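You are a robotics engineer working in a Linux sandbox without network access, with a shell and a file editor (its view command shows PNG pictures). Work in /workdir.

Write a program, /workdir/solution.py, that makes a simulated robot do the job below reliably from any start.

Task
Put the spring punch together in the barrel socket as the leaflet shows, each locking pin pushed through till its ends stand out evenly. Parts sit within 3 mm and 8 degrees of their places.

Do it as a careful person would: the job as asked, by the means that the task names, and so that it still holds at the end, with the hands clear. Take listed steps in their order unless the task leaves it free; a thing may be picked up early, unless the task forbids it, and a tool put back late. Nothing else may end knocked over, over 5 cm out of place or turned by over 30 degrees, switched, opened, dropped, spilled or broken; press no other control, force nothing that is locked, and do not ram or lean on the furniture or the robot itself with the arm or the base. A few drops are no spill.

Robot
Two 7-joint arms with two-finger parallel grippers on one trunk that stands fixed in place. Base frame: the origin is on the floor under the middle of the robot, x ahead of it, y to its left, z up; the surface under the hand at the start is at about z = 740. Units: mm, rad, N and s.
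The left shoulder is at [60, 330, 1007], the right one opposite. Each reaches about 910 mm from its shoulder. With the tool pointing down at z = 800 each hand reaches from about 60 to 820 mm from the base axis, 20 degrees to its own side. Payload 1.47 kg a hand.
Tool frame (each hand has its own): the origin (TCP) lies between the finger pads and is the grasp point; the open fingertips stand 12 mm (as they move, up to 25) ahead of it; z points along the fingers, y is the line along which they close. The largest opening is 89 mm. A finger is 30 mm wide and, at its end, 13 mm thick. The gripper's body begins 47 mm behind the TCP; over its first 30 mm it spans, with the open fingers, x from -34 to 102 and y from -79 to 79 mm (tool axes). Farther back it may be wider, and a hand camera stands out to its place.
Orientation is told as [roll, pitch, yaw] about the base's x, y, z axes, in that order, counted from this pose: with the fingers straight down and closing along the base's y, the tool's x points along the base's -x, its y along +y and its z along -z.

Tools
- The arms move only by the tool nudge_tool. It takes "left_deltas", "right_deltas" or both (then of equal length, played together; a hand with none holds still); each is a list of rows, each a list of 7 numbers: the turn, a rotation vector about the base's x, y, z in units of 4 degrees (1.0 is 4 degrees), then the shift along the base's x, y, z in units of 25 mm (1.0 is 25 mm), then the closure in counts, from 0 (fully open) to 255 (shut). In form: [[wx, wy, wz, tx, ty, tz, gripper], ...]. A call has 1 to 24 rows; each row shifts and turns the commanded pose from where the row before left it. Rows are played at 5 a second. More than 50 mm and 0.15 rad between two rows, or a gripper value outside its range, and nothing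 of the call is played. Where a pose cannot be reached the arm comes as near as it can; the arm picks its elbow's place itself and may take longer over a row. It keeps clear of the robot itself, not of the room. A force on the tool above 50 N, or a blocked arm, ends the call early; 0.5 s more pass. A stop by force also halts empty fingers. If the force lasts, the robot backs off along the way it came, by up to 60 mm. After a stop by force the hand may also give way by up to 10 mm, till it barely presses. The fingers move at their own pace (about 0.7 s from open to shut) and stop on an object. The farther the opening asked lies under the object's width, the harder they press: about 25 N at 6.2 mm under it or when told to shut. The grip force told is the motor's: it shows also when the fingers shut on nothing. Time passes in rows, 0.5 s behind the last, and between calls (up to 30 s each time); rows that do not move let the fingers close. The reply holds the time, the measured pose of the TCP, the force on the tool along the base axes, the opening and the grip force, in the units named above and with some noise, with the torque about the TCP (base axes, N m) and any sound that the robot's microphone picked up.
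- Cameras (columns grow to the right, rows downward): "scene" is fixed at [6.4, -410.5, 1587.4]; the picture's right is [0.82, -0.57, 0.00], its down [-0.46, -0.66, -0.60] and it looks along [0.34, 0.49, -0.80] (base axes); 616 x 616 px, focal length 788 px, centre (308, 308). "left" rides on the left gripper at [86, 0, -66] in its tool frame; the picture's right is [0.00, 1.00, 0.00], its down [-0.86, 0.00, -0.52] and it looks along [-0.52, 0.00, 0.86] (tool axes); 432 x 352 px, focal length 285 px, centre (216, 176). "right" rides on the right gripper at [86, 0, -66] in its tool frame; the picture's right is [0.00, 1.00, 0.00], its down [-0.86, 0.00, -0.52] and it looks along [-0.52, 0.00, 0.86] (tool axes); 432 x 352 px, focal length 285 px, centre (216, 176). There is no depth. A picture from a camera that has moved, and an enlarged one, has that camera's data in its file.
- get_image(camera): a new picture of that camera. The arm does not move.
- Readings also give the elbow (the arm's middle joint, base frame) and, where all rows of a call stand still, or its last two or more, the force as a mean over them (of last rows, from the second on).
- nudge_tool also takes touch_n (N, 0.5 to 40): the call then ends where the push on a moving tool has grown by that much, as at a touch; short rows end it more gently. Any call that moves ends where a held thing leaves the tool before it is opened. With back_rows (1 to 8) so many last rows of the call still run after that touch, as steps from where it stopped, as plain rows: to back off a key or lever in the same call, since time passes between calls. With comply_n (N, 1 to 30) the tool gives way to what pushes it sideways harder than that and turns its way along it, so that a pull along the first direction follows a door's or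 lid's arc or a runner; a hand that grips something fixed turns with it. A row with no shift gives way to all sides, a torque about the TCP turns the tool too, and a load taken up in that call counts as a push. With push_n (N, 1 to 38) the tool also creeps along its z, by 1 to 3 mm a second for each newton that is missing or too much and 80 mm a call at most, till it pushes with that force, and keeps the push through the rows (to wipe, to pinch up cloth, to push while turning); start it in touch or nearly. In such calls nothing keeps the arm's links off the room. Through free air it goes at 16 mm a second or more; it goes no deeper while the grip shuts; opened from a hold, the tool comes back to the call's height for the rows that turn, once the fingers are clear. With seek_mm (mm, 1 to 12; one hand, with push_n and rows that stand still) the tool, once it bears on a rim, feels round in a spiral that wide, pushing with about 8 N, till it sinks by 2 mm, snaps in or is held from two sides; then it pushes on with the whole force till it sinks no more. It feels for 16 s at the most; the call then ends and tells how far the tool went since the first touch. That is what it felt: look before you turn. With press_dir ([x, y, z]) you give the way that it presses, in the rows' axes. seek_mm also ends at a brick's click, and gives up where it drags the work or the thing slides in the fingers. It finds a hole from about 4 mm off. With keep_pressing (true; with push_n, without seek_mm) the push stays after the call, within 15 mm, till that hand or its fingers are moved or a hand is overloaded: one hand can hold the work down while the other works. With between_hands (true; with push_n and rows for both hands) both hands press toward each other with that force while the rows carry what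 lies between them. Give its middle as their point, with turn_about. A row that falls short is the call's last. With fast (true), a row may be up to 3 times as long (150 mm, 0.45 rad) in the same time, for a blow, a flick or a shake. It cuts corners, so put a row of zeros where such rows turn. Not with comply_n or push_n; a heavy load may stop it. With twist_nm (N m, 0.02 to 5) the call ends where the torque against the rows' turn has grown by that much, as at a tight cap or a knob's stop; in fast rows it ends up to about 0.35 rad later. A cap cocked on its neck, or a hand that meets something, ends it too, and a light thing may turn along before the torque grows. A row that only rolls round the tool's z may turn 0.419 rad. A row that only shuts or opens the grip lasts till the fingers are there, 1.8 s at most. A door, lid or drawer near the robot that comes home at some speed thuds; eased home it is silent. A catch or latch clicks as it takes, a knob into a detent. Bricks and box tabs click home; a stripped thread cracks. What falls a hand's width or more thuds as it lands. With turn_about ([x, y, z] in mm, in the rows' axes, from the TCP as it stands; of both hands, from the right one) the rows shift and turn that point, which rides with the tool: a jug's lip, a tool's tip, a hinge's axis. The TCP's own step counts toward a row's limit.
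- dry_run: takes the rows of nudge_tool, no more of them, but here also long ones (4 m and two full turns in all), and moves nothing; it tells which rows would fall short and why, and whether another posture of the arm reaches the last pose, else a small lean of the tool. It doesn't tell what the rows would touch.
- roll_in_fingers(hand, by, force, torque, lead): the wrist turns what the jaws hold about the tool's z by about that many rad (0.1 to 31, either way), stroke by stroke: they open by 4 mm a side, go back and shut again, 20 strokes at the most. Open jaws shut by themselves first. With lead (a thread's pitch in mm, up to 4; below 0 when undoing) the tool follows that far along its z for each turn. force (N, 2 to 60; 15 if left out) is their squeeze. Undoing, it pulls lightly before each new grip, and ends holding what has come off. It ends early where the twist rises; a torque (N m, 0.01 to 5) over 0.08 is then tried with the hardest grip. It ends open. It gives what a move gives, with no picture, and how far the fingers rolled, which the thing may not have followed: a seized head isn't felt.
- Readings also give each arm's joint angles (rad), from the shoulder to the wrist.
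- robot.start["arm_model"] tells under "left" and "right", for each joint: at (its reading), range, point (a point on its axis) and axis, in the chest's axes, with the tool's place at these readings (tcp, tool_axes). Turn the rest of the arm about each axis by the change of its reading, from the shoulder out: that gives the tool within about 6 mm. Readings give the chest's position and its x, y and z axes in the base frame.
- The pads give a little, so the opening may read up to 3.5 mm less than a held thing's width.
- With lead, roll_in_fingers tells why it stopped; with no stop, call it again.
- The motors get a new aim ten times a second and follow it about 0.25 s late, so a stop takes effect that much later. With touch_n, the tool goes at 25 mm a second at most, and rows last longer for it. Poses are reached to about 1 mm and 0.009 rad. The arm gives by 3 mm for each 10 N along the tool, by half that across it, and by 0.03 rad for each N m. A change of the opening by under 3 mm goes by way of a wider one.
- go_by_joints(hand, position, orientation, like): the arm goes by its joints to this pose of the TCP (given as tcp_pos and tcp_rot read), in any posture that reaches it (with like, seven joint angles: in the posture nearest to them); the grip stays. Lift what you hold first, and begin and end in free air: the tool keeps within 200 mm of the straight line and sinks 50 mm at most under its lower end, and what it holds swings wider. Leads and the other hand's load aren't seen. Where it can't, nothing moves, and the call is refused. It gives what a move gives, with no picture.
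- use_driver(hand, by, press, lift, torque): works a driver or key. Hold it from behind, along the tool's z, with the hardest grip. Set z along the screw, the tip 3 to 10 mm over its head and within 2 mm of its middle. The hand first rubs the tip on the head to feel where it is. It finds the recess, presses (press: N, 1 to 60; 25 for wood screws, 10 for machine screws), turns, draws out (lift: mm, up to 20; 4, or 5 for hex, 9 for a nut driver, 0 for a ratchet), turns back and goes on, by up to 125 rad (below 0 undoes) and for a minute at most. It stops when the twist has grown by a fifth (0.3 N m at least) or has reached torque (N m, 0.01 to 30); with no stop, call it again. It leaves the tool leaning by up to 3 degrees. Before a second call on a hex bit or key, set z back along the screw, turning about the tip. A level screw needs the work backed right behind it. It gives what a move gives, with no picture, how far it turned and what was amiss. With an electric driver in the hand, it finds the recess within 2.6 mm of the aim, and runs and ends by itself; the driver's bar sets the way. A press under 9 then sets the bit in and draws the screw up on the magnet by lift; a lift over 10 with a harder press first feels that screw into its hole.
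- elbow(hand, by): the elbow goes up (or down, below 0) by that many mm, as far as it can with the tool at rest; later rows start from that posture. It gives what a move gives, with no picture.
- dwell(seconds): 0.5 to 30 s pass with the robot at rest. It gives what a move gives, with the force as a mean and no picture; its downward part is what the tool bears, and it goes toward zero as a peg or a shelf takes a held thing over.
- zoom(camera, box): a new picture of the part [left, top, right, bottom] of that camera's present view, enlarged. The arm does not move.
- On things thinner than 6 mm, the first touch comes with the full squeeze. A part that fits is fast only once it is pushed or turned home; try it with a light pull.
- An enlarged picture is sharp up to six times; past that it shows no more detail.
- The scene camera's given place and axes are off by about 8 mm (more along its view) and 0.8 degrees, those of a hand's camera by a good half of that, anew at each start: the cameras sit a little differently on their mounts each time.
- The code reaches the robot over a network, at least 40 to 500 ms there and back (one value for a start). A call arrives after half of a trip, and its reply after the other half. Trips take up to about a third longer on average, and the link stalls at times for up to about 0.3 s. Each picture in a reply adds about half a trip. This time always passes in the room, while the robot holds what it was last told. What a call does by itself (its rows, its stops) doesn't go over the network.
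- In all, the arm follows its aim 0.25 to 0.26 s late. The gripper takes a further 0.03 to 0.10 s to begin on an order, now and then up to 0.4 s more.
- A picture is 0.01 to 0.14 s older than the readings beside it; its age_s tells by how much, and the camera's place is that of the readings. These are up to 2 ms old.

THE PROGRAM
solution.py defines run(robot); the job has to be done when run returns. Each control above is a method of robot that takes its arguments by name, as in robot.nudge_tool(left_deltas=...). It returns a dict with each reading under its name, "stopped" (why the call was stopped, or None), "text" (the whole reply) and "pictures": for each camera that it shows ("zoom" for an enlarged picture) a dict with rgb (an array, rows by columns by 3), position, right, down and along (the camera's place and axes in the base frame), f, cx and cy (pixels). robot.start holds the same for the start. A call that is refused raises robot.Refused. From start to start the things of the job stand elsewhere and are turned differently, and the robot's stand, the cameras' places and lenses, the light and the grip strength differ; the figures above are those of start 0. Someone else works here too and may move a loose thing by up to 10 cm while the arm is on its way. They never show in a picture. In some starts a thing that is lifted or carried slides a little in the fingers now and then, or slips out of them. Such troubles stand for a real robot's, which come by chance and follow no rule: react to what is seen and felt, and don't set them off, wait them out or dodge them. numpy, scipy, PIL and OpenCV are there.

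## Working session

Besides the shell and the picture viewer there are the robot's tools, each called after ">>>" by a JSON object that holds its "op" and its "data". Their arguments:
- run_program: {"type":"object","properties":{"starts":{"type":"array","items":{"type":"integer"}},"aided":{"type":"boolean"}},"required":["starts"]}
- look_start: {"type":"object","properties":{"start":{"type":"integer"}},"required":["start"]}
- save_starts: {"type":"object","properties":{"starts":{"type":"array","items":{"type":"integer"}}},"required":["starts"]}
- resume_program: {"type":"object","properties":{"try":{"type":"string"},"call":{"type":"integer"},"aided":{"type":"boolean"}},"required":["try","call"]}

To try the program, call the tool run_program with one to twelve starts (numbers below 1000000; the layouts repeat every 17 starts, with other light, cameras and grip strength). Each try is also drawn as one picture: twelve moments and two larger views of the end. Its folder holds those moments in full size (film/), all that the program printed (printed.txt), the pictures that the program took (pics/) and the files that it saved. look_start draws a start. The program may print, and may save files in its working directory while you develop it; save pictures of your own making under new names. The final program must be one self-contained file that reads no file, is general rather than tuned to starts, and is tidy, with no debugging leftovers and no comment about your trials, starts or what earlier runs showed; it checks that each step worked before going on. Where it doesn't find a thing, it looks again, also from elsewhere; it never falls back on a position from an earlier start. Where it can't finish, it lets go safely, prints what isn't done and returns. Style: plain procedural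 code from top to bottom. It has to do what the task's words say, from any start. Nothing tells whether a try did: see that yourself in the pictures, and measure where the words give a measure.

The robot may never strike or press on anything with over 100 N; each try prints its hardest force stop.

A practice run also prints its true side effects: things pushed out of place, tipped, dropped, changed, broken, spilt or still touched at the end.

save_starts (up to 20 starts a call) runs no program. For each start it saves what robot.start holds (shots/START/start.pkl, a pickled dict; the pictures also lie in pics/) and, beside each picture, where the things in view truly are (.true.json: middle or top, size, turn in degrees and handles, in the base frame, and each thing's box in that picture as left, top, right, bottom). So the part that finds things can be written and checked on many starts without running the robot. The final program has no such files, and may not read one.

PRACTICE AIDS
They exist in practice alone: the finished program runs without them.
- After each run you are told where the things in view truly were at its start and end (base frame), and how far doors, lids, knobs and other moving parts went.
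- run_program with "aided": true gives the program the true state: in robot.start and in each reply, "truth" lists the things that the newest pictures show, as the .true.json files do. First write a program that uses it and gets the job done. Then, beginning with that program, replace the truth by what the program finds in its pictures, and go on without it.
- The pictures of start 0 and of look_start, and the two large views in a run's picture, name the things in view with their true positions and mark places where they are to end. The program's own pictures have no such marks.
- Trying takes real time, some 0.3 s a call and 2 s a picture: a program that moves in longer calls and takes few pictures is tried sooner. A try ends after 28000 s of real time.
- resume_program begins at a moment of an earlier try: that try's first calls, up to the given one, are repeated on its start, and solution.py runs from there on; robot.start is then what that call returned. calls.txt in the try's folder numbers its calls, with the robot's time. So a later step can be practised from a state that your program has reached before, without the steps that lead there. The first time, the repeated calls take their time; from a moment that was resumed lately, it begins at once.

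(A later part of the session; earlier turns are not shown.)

View /tmp/a.png

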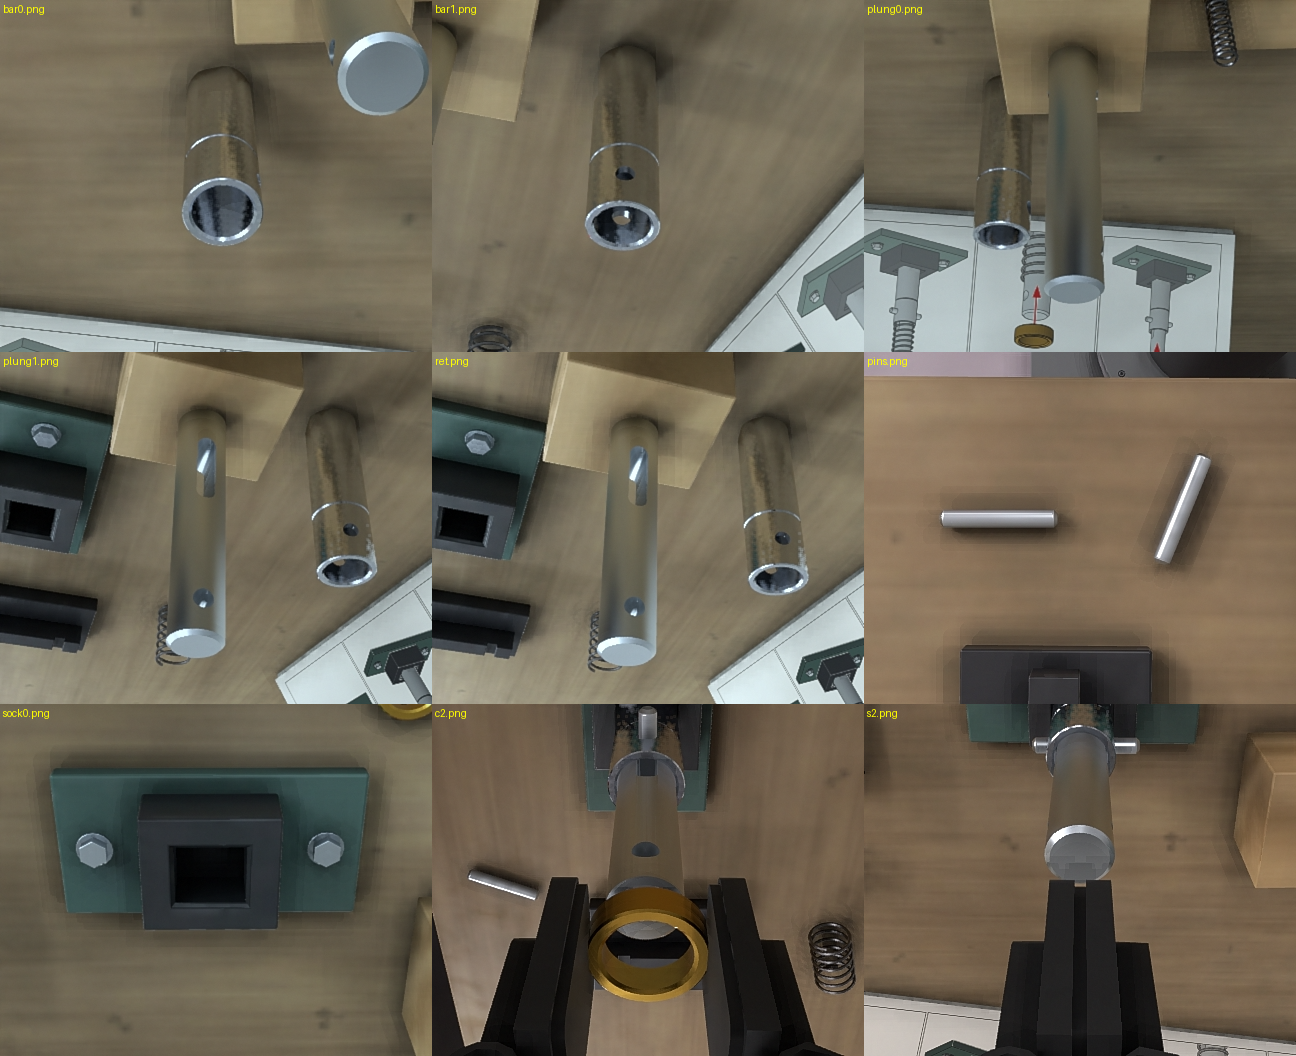

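```bash
cd /workdir; df -h . | tail -1; cat runs/012_start0/printed.txt | head -30; cat dev/e8.py; cat src/t_kin.py; python3 - <<'E'
import pickle
s=pickle.load(open('shots/2/start.pkl','rb'))
print(s.keys()); print(s['text'][:1500])
E
```

```text
/dev/vda        252G  1.6G   80G   2% /
push right fk [302.98 -42.85 835.6 ] told [302.4, -42.6, 835.8] [0.779, -0.004, -1.574] F [-0.3, -0.8, 0.4] T [-0.01, -0.01, 0.01] w 0.1 18.2 
  truth: drilled barrel [317.0, -10.0, 792.0] yaw -89.0 tilt 0; pointed plunger [318.0, -10.0, 828.0] yaw -89.0 tilt 0; locking pin [318.0, -8.0, 822.0] yaw -90.0 tilt 56; locking pin [238.0, -117.0, 743.0] yaw 158.0 tilt 0; pin rest [327.0, -160.0, 752.0] yaw -90.0 tilt 0
grip right fk [ 422.78 -128.55  788.03] told [423.0, -127.6, 788.8] [0.004, 0.002, -0.001] F [0.16, -0.03, 0.05] T [0.03, -0.03, 0.01] w 23.6 25.2 
STOP stopped in row 5 (right hand): the held thing left the tool; the comma
STOP stopped in row 12 (right hand): the force on the tool changed by as mu
in right fk [318.31 -10.35 922.14] told [319.5, -10.8, 922.3] [-0.004, 0.003, 0.004] F [-0.7, 0.1, -0.6] T [0.01, 0.0, 0.0] w 0.0 20.6 
  truth: pointed plunger [317.0, -10.0, 828.0] yaw -90.0 tilt 0; outer spring [426.0, -162.0, 752.0] yaw -165.0 tilt 90
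  truth: pointed plunger [317.0, -11.0, 828.0] yaw -90.0 tilt 0; locking pin [318.0, -9.0, 822.0] yaw -90.0 tilt 56; outer spring [426.0, -162.0, 752.0] yaw -165.0 tilt 90; locking pin [238.0, -117.0, 743.0] yaw 158.0 tilt 0; pin rest [327.0, -160.0, 752.0] yaw -90.0 tilt 0
c0 right fk [253.06  54.95 861.32] told [253.4, 54.8, 860.8] [-0.001, 0.006, -1.567] F [-0.7, 0.3, 0.2] T [0.0, -0.01, -0.02] w 40.1 0.1 
STOP stopped in row 10 (right hand): the force on the tool changed by as mu
table right fk [252.45  60.09 764.73] told [253.3, 60.2, 764.9] [-0.002, -0.008, -1.568] F [-0.8, 0.2, 0.1] T [0.0, 0.02, 0.05] w 40.1 0.0 
grip right fk [253.29  59.91 765.54] told [253.4, 59.0, 765.8] [-0.002, -0.006, -1.568] F [0.68, -0.17, 1.9] T [0.01, -0.03, 0.0] w 25.7 24.8 
in right fk [317.15 -11.03 889.16] told [316.8, -11.4, 888.8] [0.0, 0.002, -1.565] F [0.5, 1.1, -0.3] T [0.04, -0.01, 0.0] w 25.0 25.0 
  truth: pointed plunger [317.0, -10.0, 828.0] yaw -90.0 tilt 0; outer spring [426.0, -162.0, 752.0] yaw -165.0 tilt 90; brass collar [317.0, -10.0, 839.0] yaw -136.0 tilt 0
STOP stopped in row 8 (right hand): the force on the tool changed by as muc
table right fk [ 262.75 -126.24  765.15] told [262.7, -126.0, 765.4] [0.002, 0.004, -0.386] F [-1.3, -1.1, 0.3] T [-0.06, 0.01, 0.02] w 16.0 0.2 
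grip right fk [ 262.09 -125.4   765.3 ] told [261.5, -125.7, 764.5] [0.002, 0.004, -0.386] F [-0.14, -0.07, 0.19] T [0.0, -0.02, 0.01] w 0.0 20.5 
  truth: pointed plunger [317.0, -10.0, 828.0] yaw -90.0 tilt 0; locking pin [318.0, -9.0, 822.0] yaw -90.0 tilt 56; brass collar [317.0, -10.0, 839.0] yaw -136.0 tilt 0; locking pin [216.0, -174.0, 743.0] yaw 158.0 tilt 56; pin rest [327.0, -160.0, 752.0] yaw -90.0 tilt 0
in right fk [316.08 -35.55 909.42] told [317.0, -35.7, 909.1] [0.006, -0.004, -1.564] F [0.1, 0.1, 0.4] T [0.01, 0.03, 0.02] w 0.0 20.3 
open right fk [316.34 -35.71 909.42] told [317.0, -35.9, 909.1] [0.006, -0.004, -1.564] F [0.0, 0.13, -0.04] T [0.01, 0.0, -0.02] w 14.2 0.1 
  truth: pointed plunger [317.0, -10.0, 828.0] yaw -90.0 tilt 0; locking pin [318.0, -9.0, 822.0] yaw -90.0 tilt 56; brass collar [317.0, -10.0, 839.0] yaw -136.0 tilt 0; locking pin [216.0, -174.0, 743.0] yaw 158.0 tilt 56; pin rest [327.0, -160.0, 752.0] yaw -90.0 tilt 0
def run(robot):
    robot.start.update(robot.dwell(seconds=0.5))
    init(robot)
    K=np.array([317.3,-9.6,0]); h='right'
    R=ry(D(-45))@rz(D(-90))@R0
    # push the pin with shut fingers
    move(h,g=255,settle=1)
    def at(y,z): return K+[0,y,z]-R@np.array([15,0,19])
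    goto(h,at(-36,822),R)
    move(h,at(-20,822),step=1.5,touch_n=3); st(h,'push')
    goto(h,at(-50,822),R)
    brief(look(h,'i0',K+[0,-12,820],2),'pin','barrel','pointed')
    move(h,at(-90,930),R,g=cnt(40))
    move(h,[423,-129,930],R0)
    goto(h,[423,-129,820],R0); shot(h,'s0',zbox(2,(216,150)))
    goto(h,[423,-129,788],R0)
    move(h,g=255,settle=2); st(h,'grip')
    move(h,[423,-129,970]); shot(h,'s1',zbox(2,(216,200)))
    goto(h,K+[0,0,952],R0); shot(h,'s2',zbox(2,(216,200)))
    move(h,K+[0,0,875],step=3,touch_n=3); st(h,'in')
    brief(shot(h,'s3',zbox(2,(216,200))),'outer','pointed')
    move(h,g=cnt(36),settle=2)
    move(h,K+[0,0,980]); brief(shot(h,'s4',zbox(2,(216,150))),'outer','pointed','pin')
    move(h,[254,58,980],rz(D(-90))@R0,g=cnt(40))
    goto(h,[254,58,900]); 
    R=rz(D(-90))@R0
    move(h,[254,58,860],step=5,touch_n=3); st(h,'c0')
    slook('j0',K+[-40,40,850],220)
    goto(h,[254,58,775]); move(h,[254,58,760],step=1.5,touch_n=3); st(h,'table')
    move(h,g=255,settle=2); st(h,'grip')
    move(h,[254,58,950]); shot(h,'c1',zbox(2,(216,200)))
    goto(h,K+[0,0,930],R); shot(h,'c2',zbox(2,(216,200)))
    move(h,K+[0,0,890],step=2,touch_n=3); st(h,'in')
    move(h,g=cnt(36),settle=2)
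    move(h,K+[0,0,980]); brief(shot(h,'c4',zbox(2,(216,150))),'outer','pointed','collar')
    # pin 2: centre (238,-117) yaw 158
    u=np.array([np.cos(D(158)),np.sin(D(158)),0]); R=rz(D(-22))@R0
    c=np.array([238,-117,0])-u*(20-8+15)
    move(h,c+[0,0,980],R,g=cnt(16))
    goto(h,c+[0,0,775],R); move(h,c+[0,0,760],step=1.5,touch_n=3); st(h,'table')
    move(h,g=255,settle=2); st(h,'grip')
    move(h,c+[0,0,930]); R=rz(D(-90))@R0
    tip=np.array([47,0,22.3])
    def at(y,z): return K+[0,y,z]-R@tip
    move(h,at(-40,930),R)
    goto(h,at(-13,885.5),R); brief(shot(h,'p0',zbox(2,(216,150))),'pin','pointed','collar')
    slook('j1',K+[0,-12,870],104)
    move(h,at(20,885.5),step=1.5,touch_n=3); st(h,'in')
    move(h,g=cnt(14),settle=2); st(h,'open')
    rel(h,[0,-25,0]); rel(h,[0,0,50])
    brief(shot(h,'p1',zbox(2,(216,150))),'pin','pointed','collar','barrel')
    slook('j2',K+[0,-12,850],104)
import pickle,time
np.set_printoptions(precision=2,suppress=True,linewidth=200)
d=pickle.load(open('/workdir/shots/1/start.pkl','rb'))
d['arm_model']=eval(open('/workdir/runs/002_start1/printed.txt').read().split('\n')[1])
begin(Record(start=d))
for h in HANDS:
    s=SIDE[h]
    for p,a in [((440,149*s,1045),(0,)),((317,-10,800),(0,)),((317,-10,800),(s*1.57,)),((317,-10,800),(s*3.14,)),((317,-10,800),(s*4.71,)),((300,-45*s,835),(s*1.57,0,-s*1.0)),((300,-45*s,835),(s*1.57,0,s*1.0)),((300,-45*s,835),(-s*1.57,0,s*1.0)),((300,-45*s,835),(-s*1.57,0,-s*1.0)),((220,-134,770),(s*2,)),((683,-79,770),(s*2,))]:
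        t=time.time(); R=tool_axes(*a); q=posture_for(h,np.array(p,float),R)
        print(h,p,a,R[:,2],q,None if q is None else arm_chain(h,q)[0][[3,4]].round().tolist(),round(time.time()-t,3))
for s in (5,7,12):
    d=pickle.load(open(f'/workdir/shots/{s}/start.pkl','rb')); c=d['pictures']['scene']
    u={5:(405,590),7:(450,572),12:(381,585)}[s]
    r=c['along']+c['right']*(u[0]-308)/c['f']+c['down']*(u[1]-308)/c['f']; print(c['position']+r*(740-c['position'][2])/r[2])
dict_keys(['stopped', 'text', 'time_s', 'left_tcp_pos', 'left_tcp_rot', 'left_force', 'left_wrist_torque', 'left_grip_width', 'left_grip_force', 'left_joint angles', 'left_elbow', 'right_tcp_pos', 'right_tcp_rot', 'right_force', 'right_wrist_torque', 'right_grip_width', 'right_grip_force', 'right_joint angles', 'right_elbow', 'chest position', 'chest axes', 'pictures'])
time_s: 0.0
left_tcp_pos: [381.9, 81.3, 1105.2]
left_tcp_rot: [0.0, 0.001, 0.0]
left_force: [-0.2, 0.2, 0.0]
left_wrist_torque: [0.02, 0.0, 0.01]
left_grip_width: 89.2
left_grip_force: 0.1
left_joint angles: [0.737, -0.237, -0.072, 1.894, -0.017, 1.484, -2.473]
left_elbow: [47.6, 346.6, 1304.8]
right_tcp_pos: [397.5, -235.9, 1068.6]
right_tcp_rot: [0.001, -0.002, -0.001]
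right_force: [0.2, 0.0, -0.7]
right_wrist_torque: [0.04, -0.02, -0.03]
right_grip_width: 88.7
right_grip_force: 0.1
right_joint angles: [1.333, -0.681, -0.756, 2.145, -0.447, 1.532, -2.423]
right_elbow: [58.1, -486.9, 1257.7]
chest position: [0.3, 0.3, 1007.4]
chest axes: [[1.0, -0.0002, 0.0], [0.0002, 1.0, 0.0], [0.0, 0.0, 1.0]]
```

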